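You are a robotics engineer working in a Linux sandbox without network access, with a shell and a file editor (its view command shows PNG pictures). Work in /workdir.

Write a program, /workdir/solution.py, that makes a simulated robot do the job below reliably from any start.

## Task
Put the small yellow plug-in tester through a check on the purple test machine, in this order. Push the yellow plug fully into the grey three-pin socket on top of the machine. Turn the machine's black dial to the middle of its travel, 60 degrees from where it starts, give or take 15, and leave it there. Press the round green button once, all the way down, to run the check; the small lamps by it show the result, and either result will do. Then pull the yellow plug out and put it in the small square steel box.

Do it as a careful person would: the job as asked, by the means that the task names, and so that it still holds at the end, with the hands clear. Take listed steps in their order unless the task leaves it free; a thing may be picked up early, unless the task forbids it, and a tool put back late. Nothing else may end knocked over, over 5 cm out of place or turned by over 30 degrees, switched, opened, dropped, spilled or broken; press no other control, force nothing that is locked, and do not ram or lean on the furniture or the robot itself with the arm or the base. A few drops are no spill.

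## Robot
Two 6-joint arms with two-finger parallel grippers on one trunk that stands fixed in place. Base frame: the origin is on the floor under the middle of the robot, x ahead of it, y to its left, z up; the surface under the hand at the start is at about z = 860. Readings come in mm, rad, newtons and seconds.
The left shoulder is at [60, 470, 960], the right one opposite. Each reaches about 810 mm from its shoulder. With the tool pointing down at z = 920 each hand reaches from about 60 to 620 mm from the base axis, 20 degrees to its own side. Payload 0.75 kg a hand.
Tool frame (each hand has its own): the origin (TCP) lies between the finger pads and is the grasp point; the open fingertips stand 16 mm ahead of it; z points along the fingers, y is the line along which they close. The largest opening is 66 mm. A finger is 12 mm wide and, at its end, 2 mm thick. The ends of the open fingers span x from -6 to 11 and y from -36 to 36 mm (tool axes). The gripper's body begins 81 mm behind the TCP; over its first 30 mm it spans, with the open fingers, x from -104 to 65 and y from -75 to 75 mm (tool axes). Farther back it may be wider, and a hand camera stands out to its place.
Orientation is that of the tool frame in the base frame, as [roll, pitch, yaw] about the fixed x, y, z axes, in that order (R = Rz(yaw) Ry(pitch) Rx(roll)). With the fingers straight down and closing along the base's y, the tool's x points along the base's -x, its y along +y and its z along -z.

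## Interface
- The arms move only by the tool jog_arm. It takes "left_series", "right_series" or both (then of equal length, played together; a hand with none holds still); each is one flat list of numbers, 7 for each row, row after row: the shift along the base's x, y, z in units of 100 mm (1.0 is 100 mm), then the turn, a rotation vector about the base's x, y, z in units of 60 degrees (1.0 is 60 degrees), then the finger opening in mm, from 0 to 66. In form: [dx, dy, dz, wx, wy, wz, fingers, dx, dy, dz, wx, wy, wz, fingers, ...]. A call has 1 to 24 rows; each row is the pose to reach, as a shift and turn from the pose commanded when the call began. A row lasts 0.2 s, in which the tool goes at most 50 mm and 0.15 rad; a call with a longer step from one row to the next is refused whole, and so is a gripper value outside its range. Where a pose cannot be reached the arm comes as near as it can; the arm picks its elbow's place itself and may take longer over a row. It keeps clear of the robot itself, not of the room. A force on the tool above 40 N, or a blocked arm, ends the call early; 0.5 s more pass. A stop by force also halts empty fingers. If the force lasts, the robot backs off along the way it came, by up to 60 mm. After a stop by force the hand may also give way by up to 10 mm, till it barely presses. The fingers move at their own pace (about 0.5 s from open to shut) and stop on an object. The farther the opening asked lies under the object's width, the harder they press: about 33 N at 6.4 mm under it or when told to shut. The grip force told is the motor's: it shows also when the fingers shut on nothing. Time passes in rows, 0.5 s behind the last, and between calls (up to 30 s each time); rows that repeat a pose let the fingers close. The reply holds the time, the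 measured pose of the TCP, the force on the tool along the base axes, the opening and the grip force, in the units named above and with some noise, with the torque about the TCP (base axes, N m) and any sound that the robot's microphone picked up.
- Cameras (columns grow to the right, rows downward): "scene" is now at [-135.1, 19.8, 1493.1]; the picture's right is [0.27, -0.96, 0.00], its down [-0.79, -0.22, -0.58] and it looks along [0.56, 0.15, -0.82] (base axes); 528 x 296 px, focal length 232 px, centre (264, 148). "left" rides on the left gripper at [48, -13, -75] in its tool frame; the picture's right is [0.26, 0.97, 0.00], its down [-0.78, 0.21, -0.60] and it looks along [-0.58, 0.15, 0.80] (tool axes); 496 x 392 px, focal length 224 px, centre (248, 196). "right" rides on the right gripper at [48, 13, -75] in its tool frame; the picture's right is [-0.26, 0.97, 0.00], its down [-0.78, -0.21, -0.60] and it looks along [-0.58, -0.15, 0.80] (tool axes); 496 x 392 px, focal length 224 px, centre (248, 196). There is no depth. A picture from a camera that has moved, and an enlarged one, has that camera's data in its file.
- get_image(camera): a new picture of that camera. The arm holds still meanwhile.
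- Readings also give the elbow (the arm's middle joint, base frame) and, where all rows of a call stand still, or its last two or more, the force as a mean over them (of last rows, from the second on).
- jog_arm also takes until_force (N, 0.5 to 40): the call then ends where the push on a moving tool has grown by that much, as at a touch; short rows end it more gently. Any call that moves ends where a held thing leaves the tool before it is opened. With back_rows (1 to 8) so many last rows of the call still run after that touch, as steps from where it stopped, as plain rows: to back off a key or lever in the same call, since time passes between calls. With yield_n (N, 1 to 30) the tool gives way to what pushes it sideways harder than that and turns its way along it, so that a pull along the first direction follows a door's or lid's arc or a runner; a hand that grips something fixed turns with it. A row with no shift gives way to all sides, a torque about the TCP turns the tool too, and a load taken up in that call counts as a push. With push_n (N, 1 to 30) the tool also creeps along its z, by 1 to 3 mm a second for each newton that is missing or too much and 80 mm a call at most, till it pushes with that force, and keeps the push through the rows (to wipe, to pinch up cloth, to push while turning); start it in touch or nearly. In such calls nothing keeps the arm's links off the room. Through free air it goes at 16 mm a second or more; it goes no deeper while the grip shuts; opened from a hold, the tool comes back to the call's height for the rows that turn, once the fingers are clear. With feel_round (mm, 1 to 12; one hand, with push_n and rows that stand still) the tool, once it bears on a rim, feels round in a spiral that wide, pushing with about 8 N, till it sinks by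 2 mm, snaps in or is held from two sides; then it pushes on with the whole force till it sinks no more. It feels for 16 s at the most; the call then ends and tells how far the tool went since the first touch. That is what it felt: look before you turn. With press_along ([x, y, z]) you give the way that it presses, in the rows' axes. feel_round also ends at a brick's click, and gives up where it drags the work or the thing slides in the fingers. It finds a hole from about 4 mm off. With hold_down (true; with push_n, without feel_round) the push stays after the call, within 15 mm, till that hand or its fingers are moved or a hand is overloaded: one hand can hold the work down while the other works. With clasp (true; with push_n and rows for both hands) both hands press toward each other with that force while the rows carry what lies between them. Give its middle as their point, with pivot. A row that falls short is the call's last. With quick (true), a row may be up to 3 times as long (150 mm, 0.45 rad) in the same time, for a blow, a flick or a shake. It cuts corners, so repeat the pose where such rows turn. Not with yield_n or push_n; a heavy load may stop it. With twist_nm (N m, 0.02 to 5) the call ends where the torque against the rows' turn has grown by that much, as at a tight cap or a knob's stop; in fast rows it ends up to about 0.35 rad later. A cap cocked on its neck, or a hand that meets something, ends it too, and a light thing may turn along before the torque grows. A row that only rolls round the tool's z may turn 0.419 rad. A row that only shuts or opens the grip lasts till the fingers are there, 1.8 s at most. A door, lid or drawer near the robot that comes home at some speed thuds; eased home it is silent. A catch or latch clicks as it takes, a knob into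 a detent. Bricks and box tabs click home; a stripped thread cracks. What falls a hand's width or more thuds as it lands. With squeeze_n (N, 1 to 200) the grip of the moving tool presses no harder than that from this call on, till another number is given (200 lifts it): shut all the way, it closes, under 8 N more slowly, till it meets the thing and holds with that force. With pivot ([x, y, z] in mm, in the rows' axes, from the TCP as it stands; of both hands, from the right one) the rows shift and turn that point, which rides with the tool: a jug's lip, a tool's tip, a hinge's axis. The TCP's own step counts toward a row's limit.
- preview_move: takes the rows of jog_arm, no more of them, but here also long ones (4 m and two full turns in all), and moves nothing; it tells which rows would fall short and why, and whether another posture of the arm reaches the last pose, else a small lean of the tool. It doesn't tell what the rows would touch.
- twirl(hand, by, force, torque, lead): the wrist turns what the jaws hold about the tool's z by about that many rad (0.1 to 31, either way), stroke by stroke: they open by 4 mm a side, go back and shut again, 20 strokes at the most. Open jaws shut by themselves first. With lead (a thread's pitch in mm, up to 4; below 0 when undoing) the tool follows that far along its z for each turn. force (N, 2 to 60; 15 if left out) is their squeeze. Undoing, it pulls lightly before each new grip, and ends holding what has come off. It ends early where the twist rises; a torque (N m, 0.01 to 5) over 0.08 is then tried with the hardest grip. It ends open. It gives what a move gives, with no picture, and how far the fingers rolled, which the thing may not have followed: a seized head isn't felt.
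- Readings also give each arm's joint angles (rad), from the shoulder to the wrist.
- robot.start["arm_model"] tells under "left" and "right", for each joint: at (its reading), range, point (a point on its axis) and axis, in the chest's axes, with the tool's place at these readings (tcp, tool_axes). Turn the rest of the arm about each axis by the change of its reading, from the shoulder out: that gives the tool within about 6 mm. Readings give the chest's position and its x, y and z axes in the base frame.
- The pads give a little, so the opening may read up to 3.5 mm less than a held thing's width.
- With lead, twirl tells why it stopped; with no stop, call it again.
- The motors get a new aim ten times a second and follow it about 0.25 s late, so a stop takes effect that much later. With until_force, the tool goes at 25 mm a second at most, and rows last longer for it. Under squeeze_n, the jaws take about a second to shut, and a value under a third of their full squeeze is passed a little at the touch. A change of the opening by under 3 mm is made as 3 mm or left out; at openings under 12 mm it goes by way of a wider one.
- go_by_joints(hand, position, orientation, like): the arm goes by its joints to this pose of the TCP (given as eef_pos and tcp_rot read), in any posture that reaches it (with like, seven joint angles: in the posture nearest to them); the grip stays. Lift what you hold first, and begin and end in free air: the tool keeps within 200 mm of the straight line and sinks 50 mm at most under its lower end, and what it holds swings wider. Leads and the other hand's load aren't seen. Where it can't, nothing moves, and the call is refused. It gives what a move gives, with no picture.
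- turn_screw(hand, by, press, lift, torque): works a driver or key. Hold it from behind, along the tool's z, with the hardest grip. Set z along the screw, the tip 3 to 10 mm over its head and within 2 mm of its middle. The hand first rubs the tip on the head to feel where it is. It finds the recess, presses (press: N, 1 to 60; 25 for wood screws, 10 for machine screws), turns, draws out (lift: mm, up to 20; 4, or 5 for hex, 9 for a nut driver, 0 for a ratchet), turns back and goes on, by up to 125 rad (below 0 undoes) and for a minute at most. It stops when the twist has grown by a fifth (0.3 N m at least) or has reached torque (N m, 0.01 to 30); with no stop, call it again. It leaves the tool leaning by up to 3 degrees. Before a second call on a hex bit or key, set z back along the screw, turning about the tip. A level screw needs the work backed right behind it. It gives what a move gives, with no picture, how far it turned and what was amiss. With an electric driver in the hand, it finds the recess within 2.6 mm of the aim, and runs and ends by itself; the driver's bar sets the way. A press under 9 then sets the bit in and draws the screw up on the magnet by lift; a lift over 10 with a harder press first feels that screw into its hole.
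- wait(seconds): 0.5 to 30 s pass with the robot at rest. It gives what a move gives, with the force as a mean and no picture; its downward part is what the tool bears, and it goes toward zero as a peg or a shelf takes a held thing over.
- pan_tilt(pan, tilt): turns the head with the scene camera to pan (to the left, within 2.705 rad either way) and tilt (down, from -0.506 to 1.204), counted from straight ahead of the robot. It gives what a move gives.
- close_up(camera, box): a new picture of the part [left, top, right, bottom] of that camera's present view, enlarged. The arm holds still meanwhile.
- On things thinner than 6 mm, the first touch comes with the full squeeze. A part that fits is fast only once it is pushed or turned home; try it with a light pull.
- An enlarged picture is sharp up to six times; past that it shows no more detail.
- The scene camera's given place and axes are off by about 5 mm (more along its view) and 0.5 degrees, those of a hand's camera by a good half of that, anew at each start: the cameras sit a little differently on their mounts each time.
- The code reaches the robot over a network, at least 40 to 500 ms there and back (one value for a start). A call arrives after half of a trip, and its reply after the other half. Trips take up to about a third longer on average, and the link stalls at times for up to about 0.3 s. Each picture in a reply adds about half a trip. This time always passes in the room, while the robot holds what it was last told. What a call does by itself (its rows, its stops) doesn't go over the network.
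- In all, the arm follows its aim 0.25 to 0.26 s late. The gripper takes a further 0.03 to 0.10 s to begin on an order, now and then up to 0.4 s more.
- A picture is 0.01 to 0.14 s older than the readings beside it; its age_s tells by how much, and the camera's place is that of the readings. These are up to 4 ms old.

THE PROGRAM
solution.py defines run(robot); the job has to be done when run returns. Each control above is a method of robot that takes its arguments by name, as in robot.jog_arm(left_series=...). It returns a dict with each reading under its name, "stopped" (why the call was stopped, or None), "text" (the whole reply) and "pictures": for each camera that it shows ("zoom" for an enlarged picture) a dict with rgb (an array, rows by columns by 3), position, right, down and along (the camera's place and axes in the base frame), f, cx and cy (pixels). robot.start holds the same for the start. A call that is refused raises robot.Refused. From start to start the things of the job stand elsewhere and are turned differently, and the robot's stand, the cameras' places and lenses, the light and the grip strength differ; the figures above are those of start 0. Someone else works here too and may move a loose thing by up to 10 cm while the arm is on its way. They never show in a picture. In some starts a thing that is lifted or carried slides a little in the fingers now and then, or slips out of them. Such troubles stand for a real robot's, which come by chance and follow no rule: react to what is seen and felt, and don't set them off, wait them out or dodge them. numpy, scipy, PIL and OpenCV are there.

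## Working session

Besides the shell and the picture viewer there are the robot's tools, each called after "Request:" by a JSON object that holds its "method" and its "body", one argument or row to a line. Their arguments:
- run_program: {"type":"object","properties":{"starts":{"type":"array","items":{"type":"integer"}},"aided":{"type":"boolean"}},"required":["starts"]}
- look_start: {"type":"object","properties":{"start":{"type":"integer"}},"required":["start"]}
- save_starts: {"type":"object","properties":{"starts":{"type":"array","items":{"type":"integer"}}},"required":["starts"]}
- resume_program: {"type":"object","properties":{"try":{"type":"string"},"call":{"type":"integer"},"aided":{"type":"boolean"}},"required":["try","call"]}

Start 0 reads:
time_s: 0.0
left_eef_pos: [275.8, 90.3, 1162.5]
left_tcp_rot: [3.129, -0.009, 3.14]
left_ft_force: [-1.4, 1.0, 0.0]
left_wrist_torque: [-0.03, -0.06, -0.01]
left_gripper_width: 66.0
left_gripper_force: 0.0
left_joint angles: [1.052, 0.454, 0.0, 0.56, 0.002, 2.143, 1.051]
left_elbow: [152.0, 309.1, 1203.9]
right_eef_pos: [280.2, -216.7, 1164.3]
right_tcp_rot: [-3.133, -0.005, -3.14]
right_ft_force: [0.1, -0.1, 1.6]
right_wrist_torque: [-0.01, 0.0, -0.03]
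right_gripper_width: 66.0
right_gripper_force: 0.0
right_joint angles: [0.855, -0.01, 0.0, 1.23, 0.0, 1.932, 0.853]
right_elbow: [97.2, -428.1, 1261.2]
chest position: [0.0, -0.1, 959.9]
chest axes: [[1.0, -0.0002, 0.0], [0.0002, 1.0, 0.0], [0.0, 0.0, 1.0]]
head pan, tilt: [0.269, 0.955]
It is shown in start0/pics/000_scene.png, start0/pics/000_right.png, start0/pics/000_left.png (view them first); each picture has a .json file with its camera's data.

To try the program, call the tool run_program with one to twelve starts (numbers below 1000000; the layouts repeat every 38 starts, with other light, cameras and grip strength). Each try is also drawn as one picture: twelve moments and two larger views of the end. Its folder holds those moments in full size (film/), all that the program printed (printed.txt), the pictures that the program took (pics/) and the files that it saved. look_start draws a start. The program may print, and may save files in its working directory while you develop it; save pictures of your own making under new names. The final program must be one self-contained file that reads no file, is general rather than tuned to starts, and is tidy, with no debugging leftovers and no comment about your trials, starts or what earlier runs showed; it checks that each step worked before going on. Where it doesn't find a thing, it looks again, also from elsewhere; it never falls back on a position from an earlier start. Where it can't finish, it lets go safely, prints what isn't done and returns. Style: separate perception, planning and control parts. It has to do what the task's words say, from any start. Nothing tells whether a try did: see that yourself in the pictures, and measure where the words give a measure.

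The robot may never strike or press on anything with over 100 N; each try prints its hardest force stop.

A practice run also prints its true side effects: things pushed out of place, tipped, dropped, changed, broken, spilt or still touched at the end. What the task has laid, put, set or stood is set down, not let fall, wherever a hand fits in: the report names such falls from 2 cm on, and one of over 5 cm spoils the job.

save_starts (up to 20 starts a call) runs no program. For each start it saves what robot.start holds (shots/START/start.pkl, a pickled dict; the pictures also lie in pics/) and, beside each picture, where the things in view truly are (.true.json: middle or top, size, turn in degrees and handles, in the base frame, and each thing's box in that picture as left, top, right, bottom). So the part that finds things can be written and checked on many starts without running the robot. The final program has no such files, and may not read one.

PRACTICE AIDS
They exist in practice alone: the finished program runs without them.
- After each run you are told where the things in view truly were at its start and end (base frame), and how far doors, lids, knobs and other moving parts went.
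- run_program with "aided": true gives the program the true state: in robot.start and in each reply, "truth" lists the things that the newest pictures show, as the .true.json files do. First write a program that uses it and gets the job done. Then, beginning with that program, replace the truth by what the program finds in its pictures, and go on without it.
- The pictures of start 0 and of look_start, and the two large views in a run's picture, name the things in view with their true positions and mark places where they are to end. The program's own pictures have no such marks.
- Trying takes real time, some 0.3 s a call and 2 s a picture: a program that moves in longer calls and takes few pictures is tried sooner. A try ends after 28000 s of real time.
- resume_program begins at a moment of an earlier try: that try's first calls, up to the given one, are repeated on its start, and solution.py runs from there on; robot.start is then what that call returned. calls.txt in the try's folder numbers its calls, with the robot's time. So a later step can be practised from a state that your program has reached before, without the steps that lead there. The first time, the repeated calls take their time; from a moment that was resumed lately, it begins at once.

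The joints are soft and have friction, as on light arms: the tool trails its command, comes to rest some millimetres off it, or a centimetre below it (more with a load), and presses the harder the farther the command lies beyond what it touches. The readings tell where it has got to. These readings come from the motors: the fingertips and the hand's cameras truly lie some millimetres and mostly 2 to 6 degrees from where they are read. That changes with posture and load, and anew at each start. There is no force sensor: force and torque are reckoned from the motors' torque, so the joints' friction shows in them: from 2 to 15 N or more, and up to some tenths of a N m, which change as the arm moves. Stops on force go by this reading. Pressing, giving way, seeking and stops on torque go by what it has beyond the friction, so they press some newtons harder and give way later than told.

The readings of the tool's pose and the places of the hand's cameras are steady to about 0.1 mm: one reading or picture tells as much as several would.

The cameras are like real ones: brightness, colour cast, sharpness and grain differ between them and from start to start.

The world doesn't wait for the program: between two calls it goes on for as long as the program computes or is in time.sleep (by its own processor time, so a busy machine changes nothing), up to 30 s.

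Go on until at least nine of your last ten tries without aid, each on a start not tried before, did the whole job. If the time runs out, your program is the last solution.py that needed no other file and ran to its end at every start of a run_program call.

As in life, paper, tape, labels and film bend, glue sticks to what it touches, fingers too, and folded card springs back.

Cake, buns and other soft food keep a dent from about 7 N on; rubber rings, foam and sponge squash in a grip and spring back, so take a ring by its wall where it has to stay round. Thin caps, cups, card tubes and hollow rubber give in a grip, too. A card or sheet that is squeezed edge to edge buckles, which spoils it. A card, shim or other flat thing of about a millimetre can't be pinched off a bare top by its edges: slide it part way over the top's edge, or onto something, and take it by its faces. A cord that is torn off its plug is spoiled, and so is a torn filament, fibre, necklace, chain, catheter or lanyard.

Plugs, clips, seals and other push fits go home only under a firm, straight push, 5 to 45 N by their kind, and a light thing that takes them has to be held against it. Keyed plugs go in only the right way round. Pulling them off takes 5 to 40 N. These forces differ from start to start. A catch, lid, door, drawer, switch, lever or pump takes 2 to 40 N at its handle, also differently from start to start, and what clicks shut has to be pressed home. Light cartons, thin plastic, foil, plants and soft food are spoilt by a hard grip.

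```bash
cd /workdir; ls -laR . | head -50; cat start0/pics/*.json; nproc; free -g; python3 -c "import numpy, scipy, cv2, PIL, sys; print(sys.version, numpy.__version__, scipy.__version__, cv2.__version__, PIL.__version__)"; pip list 2>/dev/null
```

```text
.:
total 16
drwxr-xr-x  4 agent agent 4096 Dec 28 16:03 .
drwxr-xr-x 22 root  root  4096 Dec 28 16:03 ..
drwxr-xr-x  2 agent agent 4096 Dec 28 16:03 pics
drwxr-xr-x  3 agent agent 4096 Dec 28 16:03 start0

./pics:
total 8
drwxr-xr-x 2 agent agent 4096 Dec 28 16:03 .
drwxr-xr-x 4 agent agent 4096 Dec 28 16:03 ..

./start0:
total 12
drwxr-xr-x 3 agent agent 4096 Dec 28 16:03 .
drwxr-xr-x 4 agent agent 4096 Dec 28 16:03 ..
drwxr-xr-x 2 agent agent 4096 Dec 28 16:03 pics

./start0/pics:
total 888
drwxr-xr-x 2 agent agent   4096 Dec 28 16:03 .
drwxr-xr-x 3 agent agent   4096 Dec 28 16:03 ..
-rw-r--r-- 1 agent agent    194 Jan  1  1970 000_left.json
-rw-r--r-- 1 agent agent 314709 Jan  1  1970 000_left.png
-rw-r--r-- 1 agent agent    198 Jan  1  1970 000_right.json
-rw-r--r-- 1 agent agent 301765 Jan  1  1970 000_right.png
-rw-r--r-- 1 agent agent    195 Jan  1  1970 000_scene.json
-rw-r--r-- 1 agent agent 266444 Jan  1  1970 000_scene.png
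{"position": [228.7, 77.0, 1238.0], "right": [-0.2543, 0.967, 0.0154], "down": [0.7807, 0.1958, 0.5934], "along": [0.5708, 0.1629, -0.8048], "f": 223.6, "cx": 248.0, "cy": 196.0, "age_s": 0.096}{"position": [234.0, -204.3, 1239.3], "right": [0.2543, 0.9671, -0.0078], "down": [0.7795, -0.2002, 0.5934], "along": [0.5723, -0.157, -0.8048], "f": 223.6, "cx": 248.0, "cy": 196.0, "age_s": 0.078}{"position": [-135.1, 19.8, 1493.1], "right": [0.2657, -0.964, 0.0], "down": [-0.7863, -0.2167, -0.5786], "along": [0.5578, 0.1537, -0.8156], "f": 232.0, "cx": 264.0, "cy": 148.0, "age_s": 0.084}2
               total        used        free      shared  buff/cache   available
Mem:               3           0           3           0           0           3
Swap:              0           0           0
3.13.15 (main, Aug  5 2026, 12:25:43) [GCC 15.3.0] 2.3.5 1.16.1 4.12.0 12.3.0
```

View /workdir/start0/pics/000_scene.png

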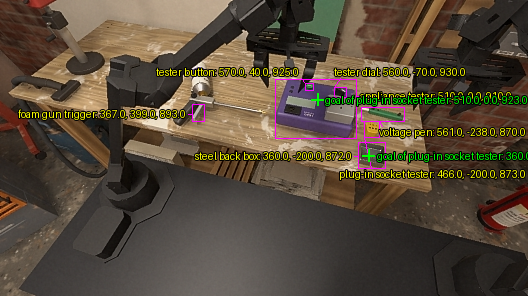

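View /workdir/start0/pics/000_right.png

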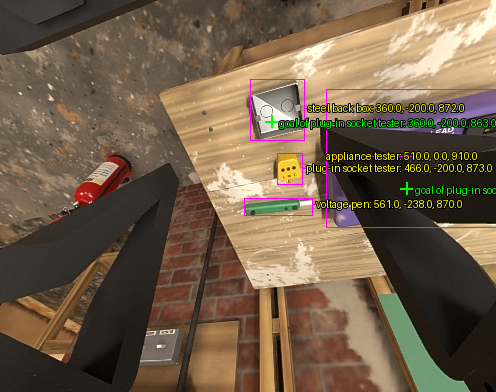

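View /workdir/start0/pics/000_left.png

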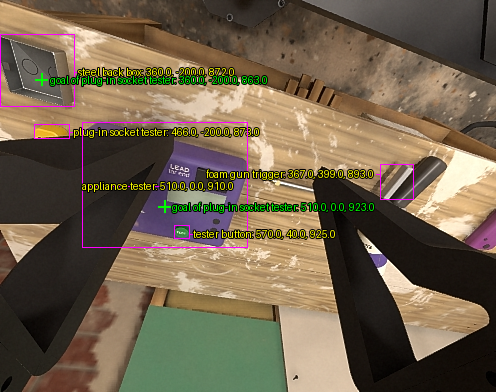

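Request:
{"method": "save_starts", "body": {
  "starts": [0,1,2,3,4,5,6,7,8,9,10,11,12,13,14,15,16,17,18,19]
}}

```text
shots/0: start.pkl, pics/000_scene.true.json, pics/000_right.true.json, pics/000_left.true.json
shots/1: start.pkl, pics/000_scene.true.json, pics/000_right.true.json, pics/000_left.true.json
shots/2: start.pkl, pics/000_scene.true.json, pics/000_right.true.json, pics/000_left.true.json
shots/3: start.pkl, pics/000_scene.true.json, pics/000_right.true.json, pics/000_left.true.json
shots/4: start.pkl, pics/000_scene.true.json, pics/000_right.true.json, pics/000_left.true.json
shots/5: start.pkl, pics/000_scene.true.json, pics/000_right.true.json, pics/000_left.true.json
shots/6: start.pkl, pics/000_scene.true.json, pics/000_right.true.json, pics/000_left.true.json
shots/7: start.pkl, pics/000_scene.true.json, pics/000_right.true.json, pics/000_left.true.json
shots/8: start.pkl, pics/000_scene.true.json, pics/000_right.true.json, pics/000_left.true.json
shots/9: start.pkl, pics/000_scene.true.json, pics/000_right.true.json, pics/000_left.true.json
shots/10: start.pkl, pics/000_scene.true.json, pics/000_right.true.json, pics/000_left.true.json
shots/11: start.pkl, pics/000_scene.true.json, pics/000_right.true.json, pics/000_left.true.json
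shots/12: start.pkl, pics/000_scene.true.json, pics/000_right.true.json, pics/000_left.true.json
shots/13: start.pkl, pics/000_scene.true.json, pics/000_right.true.json, pics/000_left.true.json
shots/14: start.pkl, pics/000_scene.true.json, pics/000_right.true.json, pics/000_left.true.json
shots/15: start.pkl, pics/000_scene.true.json, pics/000_right.true.json, pics/000_left.true.json
shots/16: start.pkl, pics/000_scene.true.json, pics/000_right.true.json, pics/000_left.true.json
shots/17: start.pkl, pics/000_scene.true.json, pics/000_right.true.json, pics/000_left.true.json
shots/18: start.pkl, pics/000_scene.true.json, pics/000_right.true.json, pics/000_left.true.json
shots/19: start.pkl, pics/000_scene.true.json, pics/000_right.true.json, pics/000_left.true.json
```

Request:
{"method": "look_start", "body": {
  "start": 1
}}

```text
time_s: 0.0
left_eef_pos: [272.3, 101.1, 1162.9]
left_tcp_rot: [3.129, -0.007, 3.14]
left_ft_force: [0.0, -1.1, 1.6]
left_wrist_torque: [-0.02, 0.02, 0.03]
left_gripper_width: 65.9
left_gripper_force: 0.0
left_joint angles: [1.049, 0.38, 0.0, 0.682, 0.0, 2.093, 1.047]
left_elbow: [143.1, 326.1, 1216.9]
right_eef_pos: [302.9, -184.4, 1164.1]
right_tcp_rot: [-3.133, -0.007, -3.14]
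right_ft_force: [-0.1, -0.8, -0.3]
right_wrist_torque: [0.0, -0.02, -0.01]
right_gripper_width: 65.9
right_gripper_force: 0.1
right_joint angles: [0.866, 0.136, 0.0, 1.042, 0.0, 1.974, 0.864]
right_elbow: [125.2, -393.8, 1249.0]
chest position: [0.1, 0.0, 960.0]
chest axes: [[1.0, 0.0, 0.0], [0.0, 1.0, 0.0], [0.0, 0.0, 1.0]]
head pan, tilt: [0.293, 0.761]
pictures: runs/002_start1/pics/000_scene.png, runs/002_start1/pics/000_right.png, runs/002_start1/pics/000_left.png
```

Request:
{"method": "save_starts", "body": {
  "starts": [20,21,22,23,24,25,26,27,28,29,30,31,32,33,34,35,36,37]
}}

```text
shots/20: start.pkl, pics/000_scene.true.json, pics/000_right.true.json, pics/000_left.true.json
shots/21: start.pkl, pics/000_scene.true.json, pics/000_right.true.json, pics/000_left.true.json
shots/22: start.pkl, pics/000_scene.true.json, pics/000_right.true.json, pics/000_left.true.json
shots/23: start.pkl, pics/000_scene.true.json, pics/000_right.true.json, pics/000_left.true.json
shots/24: start.pkl, pics/000_scene.true.json, pics/000_right.true.json, pics/000_left.true.json
shots/25: start.pkl, pics/000_scene.true.json, pics/000_right.true.json, pics/000_left.true.json
shots/26: start.pkl, pics/000_scene.true.json, pics/000_right.true.json, pics/000_left.true.json
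shots/27: start.pkl, pics/000_scene.true.json, pics/000_right.true.json, pics/000_left.true.json
shots/28: start.pkl, pics/000_scene.true.json, pics/000_right.true.json, pics/000_left.true.json
shots/29: start.pkl, pics/000_scene.true.json, pics/000_right.true.json, pics/000_left.true.json
shots/30: start.pkl, pics/000_scene.true.json, pics/000_right.true.json, pics/000_left.true.json
shots/31: start.pkl, pics/000_scene.true.json, pics/000_right.true.json, pics/000_left.true.json
shots/32: start.pkl, pics/000_scene.true.json, pics/000_right.true.json, pics/000_left.true.json
shots/33: start.pkl, pics/000_scene.true.json, pics/000_right.true.json, pics/000_left.true.json
shots/34: start.pkl, pics/000_scene.true.json, pics/000_right.true.json, pics/000_left.true.json
shots/35: start.pkl, pics/000_scene.true.json, pics/000_right.true.json, pics/000_left.true.json
shots/36: start.pkl, pics/000_scene.true.json, pics/000_right.true.json, pics/000_left.true.json
shots/37: start.pkl, pics/000_scene.true.json, pics/000_right.true.json, pics/000_left.true.json
```

```bash
cd /workdir; ls -R shots/0 runs; cat shots/0/pics/000_scene.true.json; echo; cat shots/0/pics/000_right.true.json; python3 -c "
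import pickle
s=pickle.load(open('shots/0/start.pkl','rb'))
for k,v in s.items():
    if k=='pictures':
        for c,p in v.items(): print(c,{a:(b if a!='rgb' else b.shape) for a,b in p.items()})
    else: print(k,repr(v))
"
```

```text
runs:
002_start1

runs/002_start1:
pics

runs/002_start1/pics:
000_left.json
000_left.png
000_right.json
000_right.png
000_scene.json
000_scene.png

shots/0:
pics
start.pkl

shots/0/pics:
000_left.json
000_left.png
000_left.true.json
000_right.json
000_right.png
000_right.true.json
000_scene.json
000_scene.png
000_scene.true.json
{"time_s": 0.0, "things": [{"name": "plug-in socket tester", "centre": [466.0, -200.0, 873.0], "size": [45.0, 44.0, 26.0], "yaw": 90.0, "tilt": 0, "foot_top_z": [860.0, 886.0], "box": [364, 121, 379, 137]}, {"name": "appliance tester", "centre": [510.0, 0.0, 910.0], "size": [260.0, 200.0, 100.0], "yaw": 90.0, "tilt": 0, "foot_top_z": [860.0, 960.0], "box": [275, 79, 356, 138]}, {"name": "tester dial", "centre": [560.0, -70.0, 930.0], "handles": [[560.0, -70.0, 937.0]], "moves": "turns", "axis": [0.0, 0.0, -1.0], "pivot": [560.0, -70.0, 920.0], "now": 0.0, "shut_open": [0.0, 120.0], "box": [334, 87, 346, 97]}, {"name": "tester button", "centre": [570.0, 40.0, 925.0], "handles": [[570.0, 40.0, 929.0]], "moves": "slides", "axis": [0.0, 0.0, -1.0], "now": -0.0, "shut_open": [0.0, 4.0], "box": [305, 83, 313, 90]}, {"name": "steel back box", "top": [360.0, -200.0, 863.0], "size": [62.0, 62.0], "yaw": -90.0}, {"name": "steel back box", "centre": [360.0, -200.0, 872.0], "size": [72.0, 72.0, 25.0], "yaw": -90.0, "tilt": 0, "foot_top_z": [860.0, 885.0], "box": [358, 142, 385, 168]}, {"name": "voltage pen", "centre": [561.0, -238.0, 870.0], "size": [145.0, 22.0, 20.0], "yaw": 85.0, "tilt": 0, "foot_top_z": [860.0, 880.0],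 "box": [361, 107, 404, 121]}, {"name": "foam gun trigger", "centre": [367.0, 399.0, 893.0], "handles": [[367.0, 393.0, 893.0]], "moves": "slides", "axis": [0.0, 1.0, -0.02], "now": -0.0, "shut_open": [0.0, 16.0], "box": [192, 104, 204, 121]}]}
{"time_s": 0.0, "things": [{"name": "plug-in socket tester", "centre": [466.0, -200.0, 873.0], "size": [45.0, 44.0, 26.0], "yaw": 90.0, "tilt": 0, "foot_top_z": [860.0, 886.0], "box": [277, 153, 302, 184]}, {"name": "appliance tester", "centre": [510.0, 0.0, 910.0], "size": [260.0, 200.0, 100.0], "yaw": 90.0, "tilt": 0, "foot_top_z": [860.0, 960.0], "box": [326, 89, 496, 227]}, {"name": "tester dial", "centre": [560.0, -70.0, 930.0], "handles": [[560.0, -70.0, 937.0]], "moves": "turns", "axis": [0.0, 0.0, -1.0], "pivot": [560.0, -70.0, 920.0], "now": 0.0, "shut_open": [0.0, 120.0]}, {"name": "tester button", "centre": [570.0, 40.0, 925.0], "handles": [[570.0, 40.0, 929.0]], "moves": "slides", "axis": [0.0, 0.0, -1.0], "now": -0.0, "shut_open": [0.0, 4.0]}, {"name": "steel back box", "top": [360.0, -200.0, 863.0], "size": [62.0, 62.0], "yaw": -90.0}, {"name": "steel back box", "centre": [360.0, -200.0, 872.0], "size": [72.0, 72.0, 25.0], "yaw": -90.0, "tilt": 0, "foot_top_z": [860.0, 885.0], "box": [250, 79, 304, 140]}, {"name": "voltage pen", "centre": [561.0, -238.0, 870.0], "size": [145.0, 22.0, 20.0], "yaw": 85.0, "tilt": 0, "foot_top_z": [860.0, 880.0], "box": [244, 198, 312, 215]}, {"name": "foam gun trigger", "centre": [367.0, 399.0, 893.0], "handles": [[367.0, 393.0, 893.0]], "moves": "slides", "axis": [0.0, 1.0, -0.02], "now": -0.0, "shut_open": [0.0, 16.0]}]}stopped None
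text 'time_s: 0.0\nleft_eef_pos: [275.8, 90.3, 1162.5]\nleft_tcp_rot: [3.129, -0.009, 3.14]\nleft_ft_force: [-1.4, 1.0, 0.0]\nleft_wrist_torque: [-0.03, -0.06, -0.01]\nleft_gripper_width: 66.0\nleft_gripper_force: 0.0\nleft_joint angles: [1.052, 0.454, 0.0, 0.56, 0.002, 2.143, 1.051]\nleft_elbow: [152.0, 309.1, 1203.9]\nright_eef_pos: [280.2, -216.7, 1164.3]\nright_tcp_rot: [-3.133, -0.005, -3.14]\nright_ft_force: [0.1, -0.1, 1.6]\nright_wrist_torque: [-0.01, 0.0, -0.03]\nright_gripper_width: 66.0\nright_gripper_force: 0.0\nright_joint angles: [0.855, -0.01, 0.0, 1.23, 0.0, 1.932, 0.853]\nright_elbow: [97.2, -428.1, 1261.2]\nchest position: [0.0, -0.1, 959.9]\nchest axes: [[1.0, -0.0002, 0.0], [0.0002, 1.0, 0.0], [0.0, 0.0, 1.0]]\nhead pan, tilt: [0.269, 0.955]'
time_s 0.0
left_eef_pos [275.8, 90.3, 1162.5]
left_tcp_rot [3.129, -0.009, 3.14]
left_ft_force [-1.4, 1.0, 0.0]
left_wrist_torque [-0.03, -0.06, -0.01]
left_gripper_width 66.0
left_gripper_force 0.0
left_joint angles [1.052, 0.454, 0.0, 0.56, 0.002, 2.143, 1.051]
left_elbow [152.0, 309.1, 1203.9]
right_eef_pos [280.2, -216.7, 1164.3]
right_tcp_rot [-3.133, -0.005, -3.14]
right_ft_force [0.1, -0.1, 1.6]
right_wrist_torque [-0.01, 0.0, -0.03]
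right_gripper_width 66.0
right_gripper_force 0.0
right_joint angles [0.855, -0.01, 0.0, 1.23, 0.0, 1.932, 0.853]
right_elbow [97.2, -428.1, 1261.2]
chest position [0.0, -0.1, 959.9]
chest axes [[1.0, -0.0002, 0.0], [0.0002, 1.0, 0.0], [0.0, 0.0, 1.0]]
head pan, tilt [0.269, 0.955]
scene {'position': array([-135.1,   19.8, 1493.1]), 'right': array([ 0.2657, -0.964 ,  0.    ]), 'down': array([-0.7863, -0.2167, -0.5786]), 'along': array([ 0.5578,  0.1537, -0.8156]), 'f': 232.0, 'cx': 264.0, 'cy': 148.0, 'age_s': 0.084, 'rgb': (296, 528, 3)}
right {'position': array([ 234. , -204.3, 1239.3]), 'right': array([ 0.2543,  0.9671, -0.0078]), 'down': array([ 0.7795, -0.2002,  0.5934]), 'along': array([ 0.5723, -0.157 , -0.8048]), 'f': 223.6, 'cx': 248.0, 'cy': 196.0, 'age_s': 0.078, 'rgb': (392, 496, 3)}
left {'position': array([ 228.7,   77. , 1238. ]), 'right': array([-0.2543,  0.967 ,  0.0154]), 'down': array([0.7807, 0.1958, 0.5934]), 'along': array([ 0.5708,  0.1629, -0.8048]), 'f': 223.6, 'cx': 248.0, 'cy': 196.0, 'age_s': 0.096, 'rgb': (392, 496, 3)}
arm_model {'left': {'at': [1.05313, 0.45326, 0.0, 0.5606, 0.00175, 2.14274, 1.05156], 'range': [[-3.05433, 3.05433], [-1.81514, 1.22173], [0.0, 0.0], [0.03491, 3.10669], [-3.05433, 3.05433], [-1.8326, 2.19911], [-3.05433, 3.05433]], 'point': [[60.0, 470.0, -48.1], [60.0, 470.0, 0.0], [60.0, 470.0, 0.0], [151.5, 309.3, 243.6], [235.5, 161.8, 349.3], [277.5, 88.0, 402.2], [276.6, 89.3, 297.5]], 'axis': [[0.0, 0.0, -1.0], [0.869, 0.4949, 0.0], [0.0, 0.0, 0.0], [0.869, 0.4949, 0.0], [-0.4201, 0.7377, -0.5286], [0.8694, 0.4941, -0.0015], [0.0087, -0.0123, 0.9999]], 'slides': [False, False, False, False, False, False, False], 'tcp': [275.9, 90.5, 202.5], 'tool_axes': [[-1.0, 0.0017, 0.008], [0.0018, 0.9999, 0.0123], [-0.0079, 0.0123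, -0.9999]]}, 'right': {'at': [0.85573, -0.01117, 0.0, 1.23011, -0.00035, 1.93278, 0.85312], 'range': [[-3.05433, 3.05433], [-1.81514, 1.22173], [0.0, 0.0], [0.03491, 3.10669], [-3.05433, 3.05433], [-1.8326, 2.19911], [-3.05433, 3.05433]], 'point': [[60.0, -470.0, -48.0], [60.0, -470.0, 0.0], [60.0, -470.0, 0.0], [96.9, -427.6, 300.6], [220.0, -285.8, 369.6], [281.5, -214.9, 404.0], [280.8, -215.7, 299.3]], 'axis': [[0.0, 0.0, 1.0], [-0.755, 0.6557, 0.0], [0.0, 0.0, 0.0], [-0.755, 0.6557, 0.0], [0.6156, 0.7088, 0.3446], [-0.755, 0.6558, -0.0002], [-0.0066, -0.0079, -0.9999]], 'slides': [False, False, False, False, False, False, False], 'tcp': [280.3, -216.5, 204.3], 'tool_axes': [[-1.0, -0.0016, 0.0058], [-0.0016, 1.0, -0.0079], [-0.0058, -0.0079, -1.0]]}}
```

```bash
cd /workdir; cat > summ.py <<'E'
import json,pickle,glob
import numpy as np
for s in range(38):
    st=pickle.load(open(f'shots/{s}/start.pkl','rb'))
    T={}
    for c in ['scene','left','right']:
        for t in json.load(open(f'shots/{s}/pics/000_{c}.true.json'))['things']:
            if 'centre' in t: T[t['name']]=t
    def g(n):
        t=T.get(n)
        return None if t is None else (tuple(int(x) for x in t['centre']),t.get('yaw'))
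    print(s,'M',g('appliance tester'),'P',g('plug-in socket tester'),'B',g('steel back box'),'D',g('tester dial')[0],'Bt',g('tester button')[0])
    print('     ',[ (n,g(n)) for n in T if n not in ('appliance tester','plug-in socket tester','steel back box','tester dial','tester button')], T['appliance tester']['size'],T['plug-in socket tester']['size'],T['steel back box']['size'], T['tester dial']['shut_open'], st['head pan, tilt'])
E
python3 summ.py
```

```text
0 M ((510, 0, 910), 90.0) P ((466, -200, 873), 90.0) B ((360, -200, 872), -90.0) D (560, -70, 930) Bt (570, 40, 925)
      [('voltage pen', ((561, -238, 870), 85.0)), ('foam gun trigger', ((367, 399, 893), None))] [260.0, 200.0, 100.0] [45.0, 44.0, 26.0] [72.0, 72.0, 25.0] [0.0, 120.0] [0.269, 0.955]
1 M ((510, 50, 910), 90.0) P ((466, -150, 873), 90.0) B ((360, -150, 872), -90.0) D (560, -20, 930) Bt (570, 90, 925)
      [('voltage pen', ((561, -188, 870), 85.0)), ('foam gun trigger', ((367, 449, 893), None))] [260.0, 200.0, 100.0] [45.0, 44.0, 26.0] [72.0, 72.0, 25.0] [0.0, 120.0] [0.293, 0.761]
2 M ((510, 100, 910), 90.0) P ((466, -100, 873), 90.0) B ((360, -100, 872), -90.0) D (560, 30, 930) Bt (570, 140, 925)
      [('voltage pen', ((561, -138, 870), 85.0))] [260.0, 200.0, 100.0] [45.0, 44.0, 26.0] [72.0, 72.0, 25.0] [0.0, 120.0] [-0.061, 0.909]
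3 M ((510, 100, 910), 90.0) P ((466, -100, 873), 90.0) B ((360, -100, 872), -90.0) D (560, 30, 930) Bt (570, 140, 925)
      [('voltage pen', ((561, -138, 870), 85.0))] [260.0, 200.0, 100.0] [45.0, 44.0, 26.0] [72.0, 72.0, 25.0] [0.0, 120.0] [-0.188, 0.705]
4 M ((460, 50, 910), 90.0) P ((416, -150, 873), 90.0) B ((310, -150, 872), -90.0) D (510, -20, 930) Bt (520, 90, 925)
      [('voltage pen', ((511, -188, 870), 85.0)), ('foam gun trigger', ((317, 449, 893), None))] [260.0, 200.0, 100.0] [45.0, 44.0, 26.0] [72.0, 72.0, 25.0] [0.0, 120.0] [0.302, 0.93]Traceback (most recent call last):
  File "/workdir/summ.py", line 12, in <module>
    print(s,'M',g('appliance tester'),'P',g('plug-in socket tester'),'B',g('steel back box'),'D',g('tester dial')[0],'Bt',g('tester button')[0])
                                                                                                                          ~~~~~~~~~~~~~~~~~~^^^
TypeError: 'NoneType' object is not subscriptable
```

```bash
cd /workdir; mkdir -p tmp; cat > mont.py <<'E'
import pickle,sys,cv2,numpy as np
def mont(ims,cols):
    h=max(i.shape[0] for i in ims); w=max(i.shape[1] for i in ims)
    rows=(len(ims)+cols-1)//cols
    M=np.zeros((rows*h,cols*w,3),np.uint8)
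    for k,i in enumerate(ims):
        M[k//cols*h:k//cols*h+i.shape[0],k%cols*w:k%cols*w+i.shape[1]]=i
    return M
if __name__=='__main__':
    ims=[]
    for s in range(12):
        st=pickle.load(open(f'shots/{s}/start.pkl','rb'))
        im=st['pictures']['scene']['rgb'][:,:,::-1].copy()
        cv2.putText(im,str(s),(5,20),0,0.7,(0,255,255),2)
        ims.append(im)
    cv2.imwrite('tmp/m.png',mont(ims,3))
E
python3 mont.py
```

```text
(no output)
```

View /workdir/tmp/m.png

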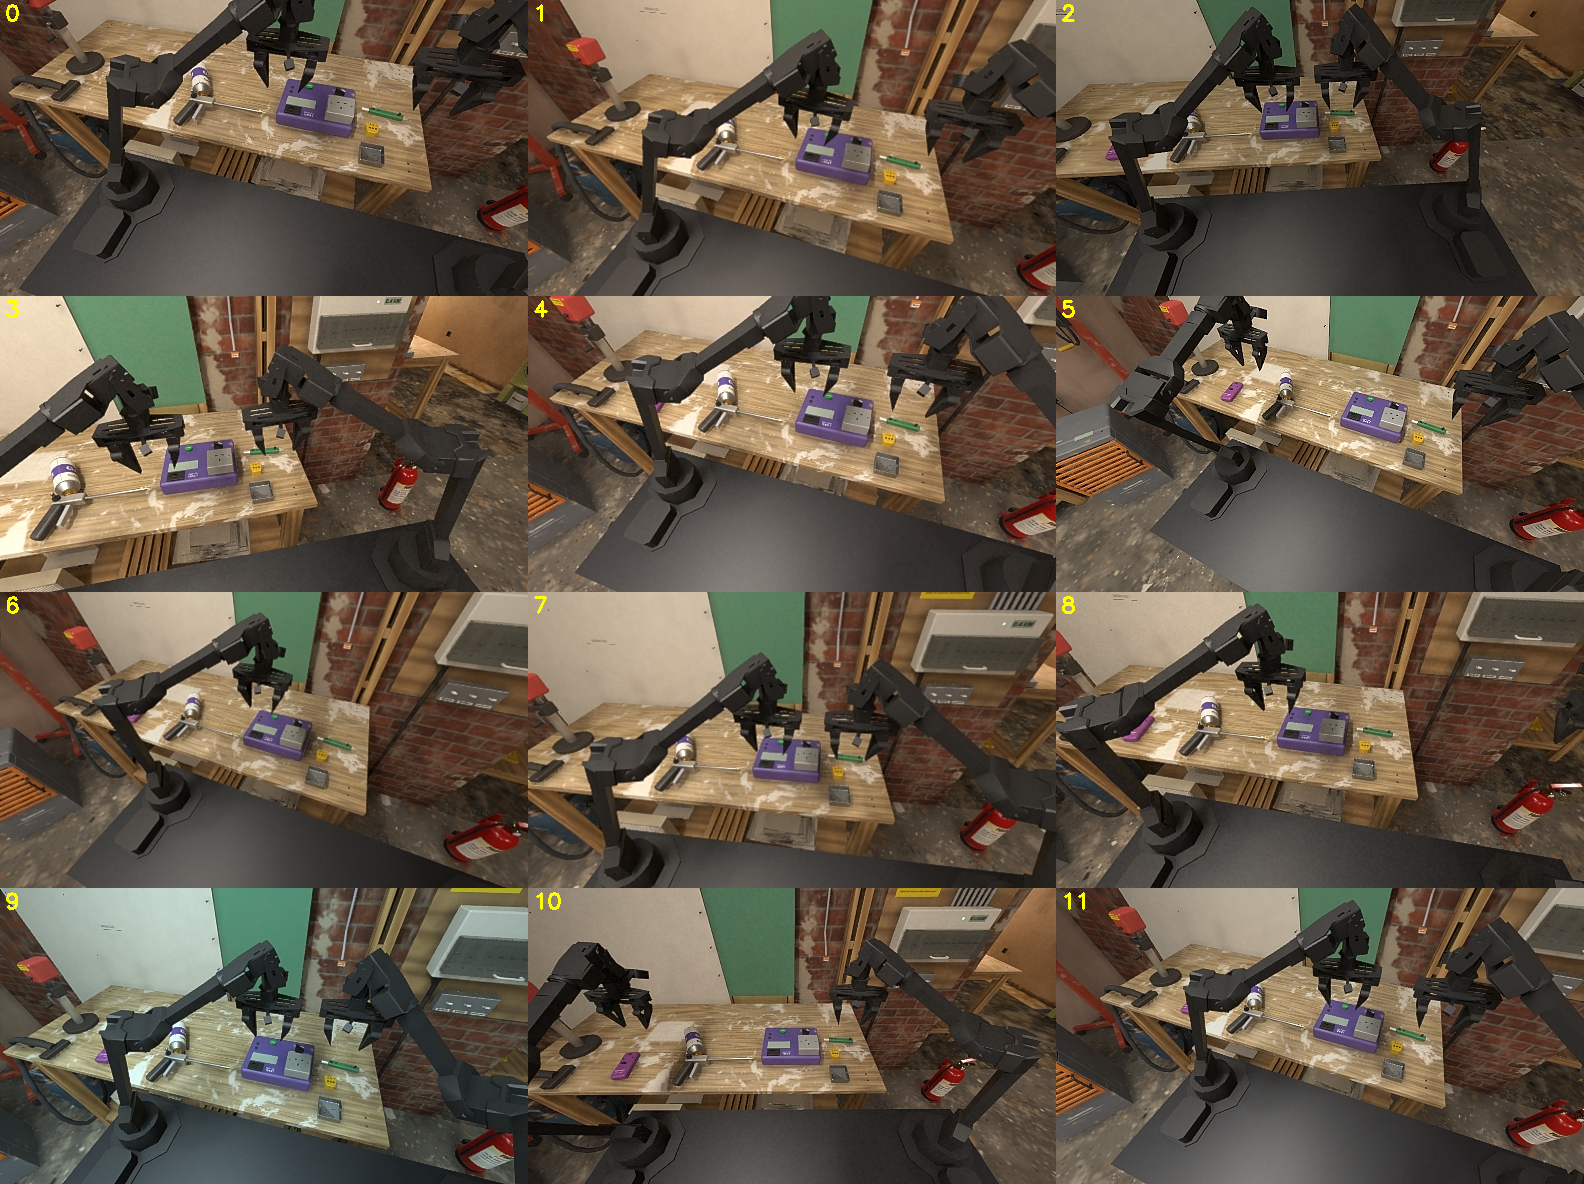

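```bash
cd /workdir; cat > summ.py <<'E'
import json,pickle,glob
import numpy as np
for s in range(38):
    st=pickle.load(open(f'shots/{s}/start.pkl','rb'))
    T={}
    for c in ['scene','left','right']:
        for t in json.load(open(f'shots/{s}/pics/000_{c}.true.json'))['things']:
            if 'centre' in t: T[t['name']]=t
    def g(n):
        t=T.get(n)
        return None if t is None else tuple(int(x) for x in t['centre'])+((int(t['yaw']),) if 'yaw' in t else ())
    print(s,'M',g('appliance tester'),'P',g('plug-in socket tester'),'B',g('steel back box'),'pen',g('voltage pen'),'L',np.round(st['left_eef_pos']).astype(int),'R',np.round(st['right_eef_pos']).astype(int), 'f',st['pictures']['scene']['f'],st['pictures']['right']['f'], [n for n in T if n not in ('appliance tester','plug-in socket tester','steel back box','tester dial','tester button','voltage pen','foam gun trigger')])
E
python3 summ.py
```

```text
0 M (510, 0, 910, 90) P (466, -200, 873, 90) B (360, -200, 872, -90) pen (561, -238, 870, 85) L [ 276   90 1162] R [ 280 -217 1164] f 232.0 223.6 []
1 M (510, 50, 910, 90) P (466, -150, 873, 90) B (360, -150, 872, -90) pen (561, -188, 870, 85) L [ 272  101 1163] R [ 303 -184 1164] f 231.4 223.6 []
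2 M (510, 100, 910, 90) P (466, -100, 873, 90) B (360, -100, 872, -90) pen (561, -138, 870, 85) L [ 273   99 1164] R [ 278  -83 1163] f 187.5 223.6 []
3 M (510, 100, 910, 90) P (466, -100, 873, 90) B (360, -100, 872, -90) pen (561, -138, 870, 85) L [ 254  141 1164] R [ 260 -129 1163] f 231.2 223.6 []
4 M (460, 50, 910, 90) P (416, -150, 873, 90) B (310, -150, 872, -90) pen (511, -188, 870, 85) L [ 266  117 1164] R [ 267 -114 1164] f 220.6 223.6 []
5 M (510, 50, 910, 90) P (466, -150, 873, 90) B (360, -150, 872, -90) pen (561, -188, 870, 85) L [ 300  470 1161] R [ 307 -178 1164] f 187.3 223.6 ['foam flow screw', 'foam gun', 'stud finder switch', 'stud finder']
6 M (460, 200, 910, 90) P (416, 0, 873, 90) B (310, 0, 872, -90) pen (511, -38, 870, 85) L [ 288  207 1164] R [ 300 -470 1158] f 193.3 223.6 []
7 M (510, 100, 910, 90) P (466, -100, 873, 90) B (360, -100, 872, -90) pen (561, -138, 870, 85) L [ 269  110 1163] R [ 273  -98 1163] f 215.1 223.6 []
8 M (510, 150, 910, 90) P (466, -50, 873, 90) B (360, -50, 872, -90) pen None L [ 292  202 1164] R [ 300 -470 1159] f 223.9 223.6 []
9 M (410, 100, 910, 90) P (366, -100, 873, 90) B (260, -100, 872, -90) pen (461, -138, 870, 85) L [ 267  114 1164] R [ 280  -80 1162] f 205.2 223.6 ['voltage pen switch']
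10 M (460, 0, 910, 90) P (416, -200, 873, 90) B (310, -200, 872, -90) pen (511, -238, 870, 85) L [ 300  470 1161] R [ 307 -178 1164] f 179.4 223.6 ['foam flow screw', 'foam gun', 'voltage pen switch', 'stud finder switch', 'stud finder']
11 M (460, 100, 910, 90) P (416, -100, 873, 90) B (310, -100, 872, -90) pen (511, -138, 870, 85) L [ 270  109 1164] R [ 264 -121 1163] f 200.9 223.6 []
12 M (510, 200, 910, 90) P (466, 0, 873, 90) B (360, 0, 872, -90) pen None L [ 299  190 1163] R [ 301 -470 1158] f 203.4 223.6 []
13 M (510, 100, 910, 90) P (466, -100, 873, 90) B (360, -100, 872, -90) pen (561, -138, 870, 85) L [ 264  120 1164] R [ 269 -108 1163] f 235.6 223.6 []
14 M (410, 100, 910, 90) P (366, -100, 873, 90) B (260, -100, 872, -90) pen (461, -138, 870, 85) L [ 265  120 1164] R [ 268 -110 1164] f 191.3 223.6 ['voltage pen switch']
15 M (460, 100, 910, 90) P (416, -100, 873, 90) B (310, -100, 872, -90) pen (511, -138, 870, 85) L [ 267  114 1164] R [ 274  -96 1164] f 198.8 223.6 []
16 M (460, 100, 910, 90) P (416, -100, 873, 90) B (310, -100, 872, -90) pen (511, -138, 870, 85) L [ 272  102 1163] R [ 265 -119 1164] f 243.1 223.6 []
17 M (410, 100, 910, 90) P (366, -100, 873, 90) B (260, -100, 872, -90) pen (461, -138, 870, 85) L [ 260  129 1164] R [ 262 -126 1164] f 209.1 223.6 []
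18 M (460, 100, 910, 90) P (416, -100, 873, 90) B (310, -100, 872, -90) pen (511, -138, 870, 85) L [ 269  110 1163] R [ 278  -85 1163] f 227.2 223.6 ['voltage pen switch']
19 M (510, 100, 910, 90) P (466, -100, 873, 90) B (360, -100, 872, -90) pen (561, -138, 870, 85) L [ 263  124 1164] R [ 274  -95 1163] f 193.4 223.6 []
20 M (460, 100, 910, 90) P (416, -100, 873, 90) B (310, -100, 872, -90) pen (511, -138, 870, 85) L [ 309  176 1165] R [ 272 -103 1164] f 245.4 223.6 ['foam flow screw']
21 M (560, 100, 910, 90) P (516, -100, 873, 90) B (410, -100, 872, -90) pen None L [ 272  104 1164] R [ 260 -129 1164] f 206.7 223.6 ['voltage pen switch']
22 M (410, 100, 910, 90) P (366, -100, 873, 90) B (260, -100, 872, -90) pen (461, -138, 870, 85) L [ 269  110 1164] R [ 276  -92 1163] f 179.6 223.6 ['voltage pen switch']
23 M (460, 0, 910, 90) P (416, -200, 873, 90) B (310, -200, 872, -90) pen (511, -238, 870, 85) L [ 300  470 1160] R [ 300 -190 1164] f 216.2 223.6 ['foam flow screw', 'foam gun', 'voltage pen switch', 'stud finder switch', 'stud finder']
24 M (460, 100, 910, 90) P (416, -100, 873, 90) B (310, -100, 872, -90) pen (511, -138, 870, 85) L [ 306  180 1164] R [ 269 -110 1163] f 210.1 223.6 ['foam flow screw']
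25 M (510, 0, 910, 90) P (466, -200, 873, 90) B (360, -200, 872, -90) pen (561, -238, 870, 85) L [ 300  470 1160] R [ 291 -202 1164] f 232.3 223.6 ['foam flow screw', 'foam gun', 'stud finder switch', 'stud finder']
26 M (460, 100, 910, 90) P (416, -100, 873, 90) B (310, -100, 872, -90) pen None L [ 266  118 1163] R [ 301 -470 1158] f 195.0 223.6 []
27 M (510, 100, 910, 90) P (466, -100, 873, 90) B (360, -100, 872, -90) pen (561, -138, 870, 85) L [ 267  116 1164] R [ 265 -118 1163] f 197.9 223.6 ['voltage pen switch']
28 M (510, 50, 910, 90) P (466, -150, 873, 90) B (360, -150, 872, -90) pen (561, -188, 870, 85) L [ 275   93 1162] R [ 262 -124 1164] f 208.9 223.6 []
29 M (460, 50, 910, 90) P (416, -150, 873, 90) B (310, -150, 872, -90) pen (511, -188, 870, 85) L [ 271  103 1163] R [ 308 -175 1164] f 225.0 223.6 ['voltage pen switch']
30 M (410, 100, 910, 90) P (366, -100, 873, 90) B (260, -100, 872, -90) pen (461, -138, 870, 85) L [ 265  119 1163] R [ 269 -109 1163] f 204.1 223.6 ['voltage pen switch']
31 M (410, 100, 910, 90) P (366, -100, 873, 90) B (260, -100, 872, -90) pen (461, -138, 870, 85) L [ 304  181 1164] R [ 270 -107 1163] f 187.9 223.6 ['voltage pen switch', 'foam flow screw']
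32 M (510, 100, 910, 90) P (466, -100, 873, 90) B (360, -100, 872, -90) pen (561, -138, 870, 85) L [ 273  101 1163] R [ 269 -108 1163] f 204.6 223.6 []
33 M (460, 100, 910, 90) P (416, -100, 873, 90) B (310, -100, 872, -90) pen (511, -138, 870, 85) L [ 307  178 1164] R [ 277  -88 1163] f 239.2 223.6 ['voltage pen switch', 'foam flow screw']
34 M (460, 100, 910, 90) P (416, -100, 873, 90) B (310, -100, 872, -90) pen (511, -138, 870, 85) L [ 270  108 1163] R [ 268 -111 1164] f 218.6 223.6 []
35 M (410, 100, 910, 90) P (366, -100, 873, 90) B (260, -100, 872, -90) pen (461, -138, 870, 85) L [ 268  111 1163] R [ 275  -94 1163] f 190.0 223.6 ['voltage pen switch']
36 M (410, 100, 910, 90) P (366, -100, 873, 90) B (260, -100, 872, -90) pen (461, -138, 870, 85) L [ 306  179 1164] R [ 278  -83 1163] f 184.3 223.6 ['voltage pen switch', 'foam flow screw']
37 M (460, 100, 910, 90) P (416, -100, 873, 90) B (310, -100, 872, -90) pen None L [ 263  124 1164] R [ 300 -471 1158] f 198.3 223.6 []
```

```bash
cd /workdir; cat > solution.py <<'E'
import numpy as np
def run(robot):
    r=robot.close_up(camera='scene',box=[270,70,410,170])
    print(r['text'])
    print({k:v for k,v in r['pictures']['zoom'].items() if k!='rgb'}, r['pictures']['zoom']['rgb'].shape)
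    r=robot.close_up(camera='scene',box=[345,105,405,170])
    r=robot.close_up(camera='right',box=[250,135,330,200])
    print({k:v for k,v in r['pictures']['zoom'].items() if k!='rgb'}, r['pictures']['zoom']['rgb'].shape)
    rows=[]
    for i in range(1,9):
        rows+=[1.0*i/8,0,-1.5*i/8,0,0,0,66]
    r=robot.jog_arm(right_series=rows)
    print(r['text']); print(r['pictures'].keys()); print(r.get('truth'))
    r=robot.get_image(camera='right')
    print(r['text'])
    r=robot.close_up(camera='right',box=[200,100,360,230])
    rows=[]
    for i in range(1,9):
        rows+=[0,2.5*i/8,0,0,0,0,66]
    r=robot.jog_arm(left_series=rows)
    rows=[]
    for i in range(1,9):
        rows+=[0.5*i/8,1.4*i/8,0.3*i/8,0,0,0,66]
    r=robot.jog_arm(right_series=rows)
    print(r['text'])
    r=robot.get_image(camera='right')
    r=robot.close_up(camera='right',box=[150,80,350,240])
    r=robot.get_image(camera='scene')
E
```

```text
(no output)
```

Request:
{"method": "run_program", "body": {
  "starts": [0],
  "aided": true
}}

```text
start 0: the program ran to its end; ended at 8 s after 11 calls; force stops 0; side effects: none; picture: runs/004_start0/film.png
truly, at the start (base frame, mm): plug-in socket tester middle [466.0, -200.0, 873.0], turned 90.0 degrees; appliance tester middle [510.0, 0.0, 910.0], turned 90.0 degrees; tester dial middle [560.0, -70.0, 930.0], turned to 0.0 degrees (shut 0.0, open 120.0); tester button middle [570.0, 40.0, 925.0], slid to -0.0 (shut 0.0, open 4.0); steel back box top [360.0, -200.0, 863.0], turned -90.0 degrees; steel back box middle [360.0, -200.0, 872.0], turned -90.0 degrees; voltage pen middle [561.0, -238.0, 870.0], turned 85.0 degrees; foam gun trigger middle [367.0, 399.0, 893.0], slid to -0.0 (shut 0.0, open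 16.0)
truly, at the end (base frame, mm): plug-in socket tester middle [466.0, -200.0, 873.0], turned 90.0 degrees; appliance tester middle [510.0, 0.0, 910.0], turned 90.0 degrees; tester dial middle [560.0, -70.0, 930.0], turned to 0.0 degrees (shut 0.0, open 120.0); tester button middle [570.0, 40.0, 925.0], slid to -0.0 (shut 0.0, open 4.0); steel back box top [360.0, -200.0, 863.0], turned -90.0 degrees; steel back box middle [360.0, -200.0, 872.0], turned -90.0 degrees; voltage pen middle [561.0, -238.0, 870.0], turned 85.0 degrees; foam gun trigger middle [367.0, 399.0, 893.0], slid to -0.0 (shut 0.0, open 16.0); foam flow screw middle [424.0, 437.0, 918.0], turned to 0.0 degrees (shut 0.0, open 90.0); foam gun middle [463.0, 349.0, 894.0], turned -90.0 degrees
truly, parts that move: tester dial turns from 0 (shut) to 120 (open) degrees: 0 at the start, 0 to 0 on the way, 0 at the end; tester button slides from 0 (shut) to 4 (open) mm: -0 at the start, -0 to -0 on the way, -0 at the end; foam gun trigger slides from 0 (shut) to 16 (open) mm: -0 at the start, -0 to -0 on the way, -0 at the end; voltage pen switch turns from 0 (shut) to 40 (open) degrees: -0 at the start, -0 to -0 on the way, -0 at the end; foam flow screw turns from 0 (shut) to 90 (open) degrees: 0 at the start, 0 to 0 on the way, 0 at the end
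ht_joint angles: [0.672, 0.157, 0.0, 1.503, 0.002, 1.478, 0.668]
right_elbow: [143.0, -403.9, 1247.1]
right joints allow a turn about the tool's z of: [2.269, -3.665]
chest position: [0.0, -0.1, 959.9]
chest axes: [[1.0, 0.0, 0.0], [0.0, 1.0, 0.0], [0.0, 0.0, 1.0]]
head pan, tilt: [0.269, 0.955]
dict_keys([])
[{'name': 'plug-in socket tester', 'centre': [466.0, -200.0, 873.0], 'size': [45.0, 44.0, 26.0], 'yaw': 90.0, 'tilt': 0, 'foot_top_z': [860.0, 886.0]}, {'name': 'appliance tester', 'centre': [510.0, 0.0, 910.0], 'size': [260.0, 200.0, 100.0], 'yaw': 90.0, 'tilt': 0, 'foot_top_z': [860.0, 960.0]}, {'name': 'tester dial', 'centre': [560.0, -70.0, 930.0], 'handles': [[560.0, -70.0, 937.0]], 'moves': 'turns', 'axis': [0.0, 0.0, -1.0], 'pivot': [560.0, -70.0, 920.0], 'now': 0.0, 'shut_open': [0.0, 120.0]}, {'name': 'tester button', 'centre': [570.0, 40.0, 925.0], 'handles': [[570.0, 40.0, 929.0]], 'moves': 'slides', 'axis': [0.0, 0.0, -1.0], 'now': -0.0, 'shut_open': [0.0, 4.0]}, {'name': 'steel back box', 'top': [360.0, -200.0, 863.0], 'size': [62.0, 62.0], 'yaw': -90.0}, {'name': 'steel back box', 'centre': [360.0, -200.0, 872.0], 'size': [72.0, 72.0, 25.0], 'yaw': -90.0, 'tilt': 0, 'foot_top_z': [860.0, 885.0]}, {'name': 'voltage pen', 'centre': [561.0, -238.0, 870.0], 'size': [145.0, 22.0, 20.0], 'yaw': 85.0, 'tilt': 0, 'foot_top_z': [860.0, 880.0]}, {'name': 'foam gun trigger', 'centre': [367.0, 399.0, 893.0], 'handles': [[367.0, 393.0, 893.0]], 'moves': 'slides', 'axis': [0.0, 1.0, -0.02], 'now': -0.0, 'shut_open': [0.0, 16.0]}]
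taken
time_s: 7.3
left_eef_pos: [279.4, 339.4, 1164.3]
left_tcp_rot: [3.135, -0.014, 3.141]
left_ft_force: [9.2, -6.9, 8.4]
left_wrist_torque: [0.02, -0.16, 0.06]
left_gripper_width: 66.0
left_gripper_force: 0.1
left_joint angles: [0.536, -0.278, 0.0, 1.51, 0.002, 1.923, 0.534]
left_elbow: [39.2, 482.9, 1265.0]
right_eef_pos: [427.1, -83.4, 1039.8]
right_tcp_rot: [-3.131, -0.009, -3.14]
right_ft_force: [-13.5, -15.3, -6.8]
right_wrist_torque: [0.24, -0.14, 0.06]
right_gripper_width: 66.0
right_gripper_force: 0.1
right_joint angles: [0.812, 0.831, 0.0, 0.325, 0.0, 2.002, 0.808]
right_elbow: [240.1, -279.8, 1119.1]
right hand out of reach, approached as far as the arm can: row 8 (row 8: the arm is stretched; short by 6.0 mm and 0.0 rad)
right joints allow a turn about the tool's z of: [2.094, -3.84]
chest position: [0.0, -0.1, 959.9]
chest axes: [[1.0, 0.0, 0.0], [0.0, 1.0, 0.0], [0.0, 0.0, 1.0]]
head pan, tilt: [0.269, 0.955]
```

```bash
cd /workdir; ls -R runs/004_start0; cat runs/004_start0/calls.txt; head -c 2500 runs/004_start0/printed.txt; cat runs/004_start0/pics/001*.json
```

```text
runs/004_start0:
calls.txt
film
film.png
pics
printed.txt
solution.py

runs/004_start0/film:
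00_0s.png
01_0s.png
02_5s.png
03_5s.png
04_5s.png
05_5s.png
06_8s.png
07_8s.png
08_8s.png
09_8s.png
10_8s.png
11_8s.png

runs/004_start0/pics:
000_left.json
000_left.png
000_right.json
000_right.png
000_scene.json
000_scene.png
001_zoom.json
001_zoom.png
002_zoom.json
002_zoom.png
003_zoom.json
003_zoom.png
005_right.json
005_right.png
006_zoom.json
006_zoom.png
010_right.json
010_right.png
011_zoom.json
011_zoom.png
012_scene.json
012_scene.png
1 0.1 s close_up
2 0.2 s close_up
3 0.3 s close_up
4 2.5 s jog_arm
5 2.6 s get_image
6 2.7 s close_up
7 5.1 s jog_arm
8 7.3 s jog_arm
9 7.4 s get_image
10 7.6 s close_up
11 7.8 s get_image
2.96 times; it has an f, cx and cy of its own
{'position': array([-135.2,   19.8, 1493.1]), 'right': array([ 0.2659, -0.964 ,  0.    ]), 'down': array([-0.7863, -0.2169, -0.5786]), 'along': array([ 0.5577,  0.1538, -0.8156]), 'f': 686.7, 'cx': 39.0, 'cy': 230.9, 'age_s': 0.097} (296, 528, 3)
{'position': array([ 234. , -204.2, 1239.3]), 'right': array([ 0.2541,  0.9672, -0.0078]), 'down': array([ 0.7796, -0.2001,  0.5934]), 'along': array([ 0.5724, -0.1569, -0.8048]), 'f': 1348.4, 'cx': -5.3, 'cy': 367.9, 'age_s': 0.079} (392, 496, 3)
time_s: 2.5
left_eef_pos: [275.5, 91.5, 1163.2]
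left_tcp_rot: [3.126, -0.007, 3.141]
left_ft_force: [-2.3, 4.2, -3.2]
left_wrist_torque: [0.05, 0.12, -0.04]
left_gripper_width: 66.0
left_gripper_force: 0.1
left_joint angles: [1.054, 0.454, 0.0, 0.559, 0.0, 2.149, 1.051]
left_elbow: [151.0, 309.0, 1204.2]
right_eef_pos: [377.3, -217.8, 1020.2]
right_tcp_rot: [3.138, 0.004, -3.14]
right_ft_force: [1.5, 2.9, 6.2]
right_wrist_torque: [-0.16, 0.33, -0.02]
right_gripper_width: 66.0
right_gripper_force: 0.1
right_joint angles: [0.672, 0.157, 0.0, 1.503, 0.002, 1.478, 0.668]
right_elbow: [143.0, -403.9, 1247.1]
right joints allow a turn about the tool's z of: [2.269, -3.665]
chest position: [0.0, -0.1, 959.9]
chest axes: [[1.0, 0.0, 0.0], [0.0, 1.0, 0.0], [0.0, 0.0, 1.0]]
head pan, tilt: [0.269, 0.955]
dict_keys([])
[{'name': 'plug-in socket tester', 'centre': [466.0, -200.0, 873.0], 'size': [45.0, 44.0, 26.0], 'yaw': 90.0, 'tilt': 0, 'foot_top_z': [860.0, 886.0]}, {'name': 'appliance tester', 'centre': [510.0, 0.0, 910.0], 'size': [260.0, 200.0, 100.0], 'yaw': 90.0, 'tilt': 0, 'foot_top_z': [860.0, 960.0]}, {'name': 'tester dial', 'centre': [560.0, -70.0, 930.0], 'handles': [[560.0, -70.0, 937.0]], 'moves': 'turns', 'axis': [0.0, 0.0, -1.0], 'pivot': [560.0, -70.0, 920.0], 'now': 0.0, 'shut_open': [0.0, 120.0]}, {'name': 'tester button', 'centre': [570.0, 40.0, 925.0], 'handles': [[570.0, 40.0, 929.0]], 'moves': 'slides', 'axis': [0.0, 0.0, -1.0], 'now': -0.0, 'shut_open': [0.0, 4.0]}, {'name': 'steel back box', 'top': [360.0, -200.0, 863.0], 'size': [62.0, 62.0], 'yaw': -90.0}, {'name': 'steel back box', 'centre': [360.0, -200.0, 872.0], 'size': [72.0, 72.0, 25.0], 'yaw': -90.0, 'tilt': 0, 'foot_top_z': [860.0, 885.0]}, {'name': 'voltage pen', 'centre': [561.0, -238.0, 870.0], 'size': [145.0, 22.0, 20.0], 'yaw': 85.0, 'tilt':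 0, 'foot_top_z': [860.0, 880.0]}, {'name': 'foam gun trigger', 'centre': [367.0, 399.0, 893.0], 'handles': {"position": [-135.2, 19.8, 1493.1], "right": [0.2659, -0.964, 0.0], "down": [-0.7863, -0.2169, -0.5786], "along": [0.5577, 0.1538, -0.8156], "f": 686.7, "cx": 39.0, "cy": 230.9, "age_s": 0.097}
```

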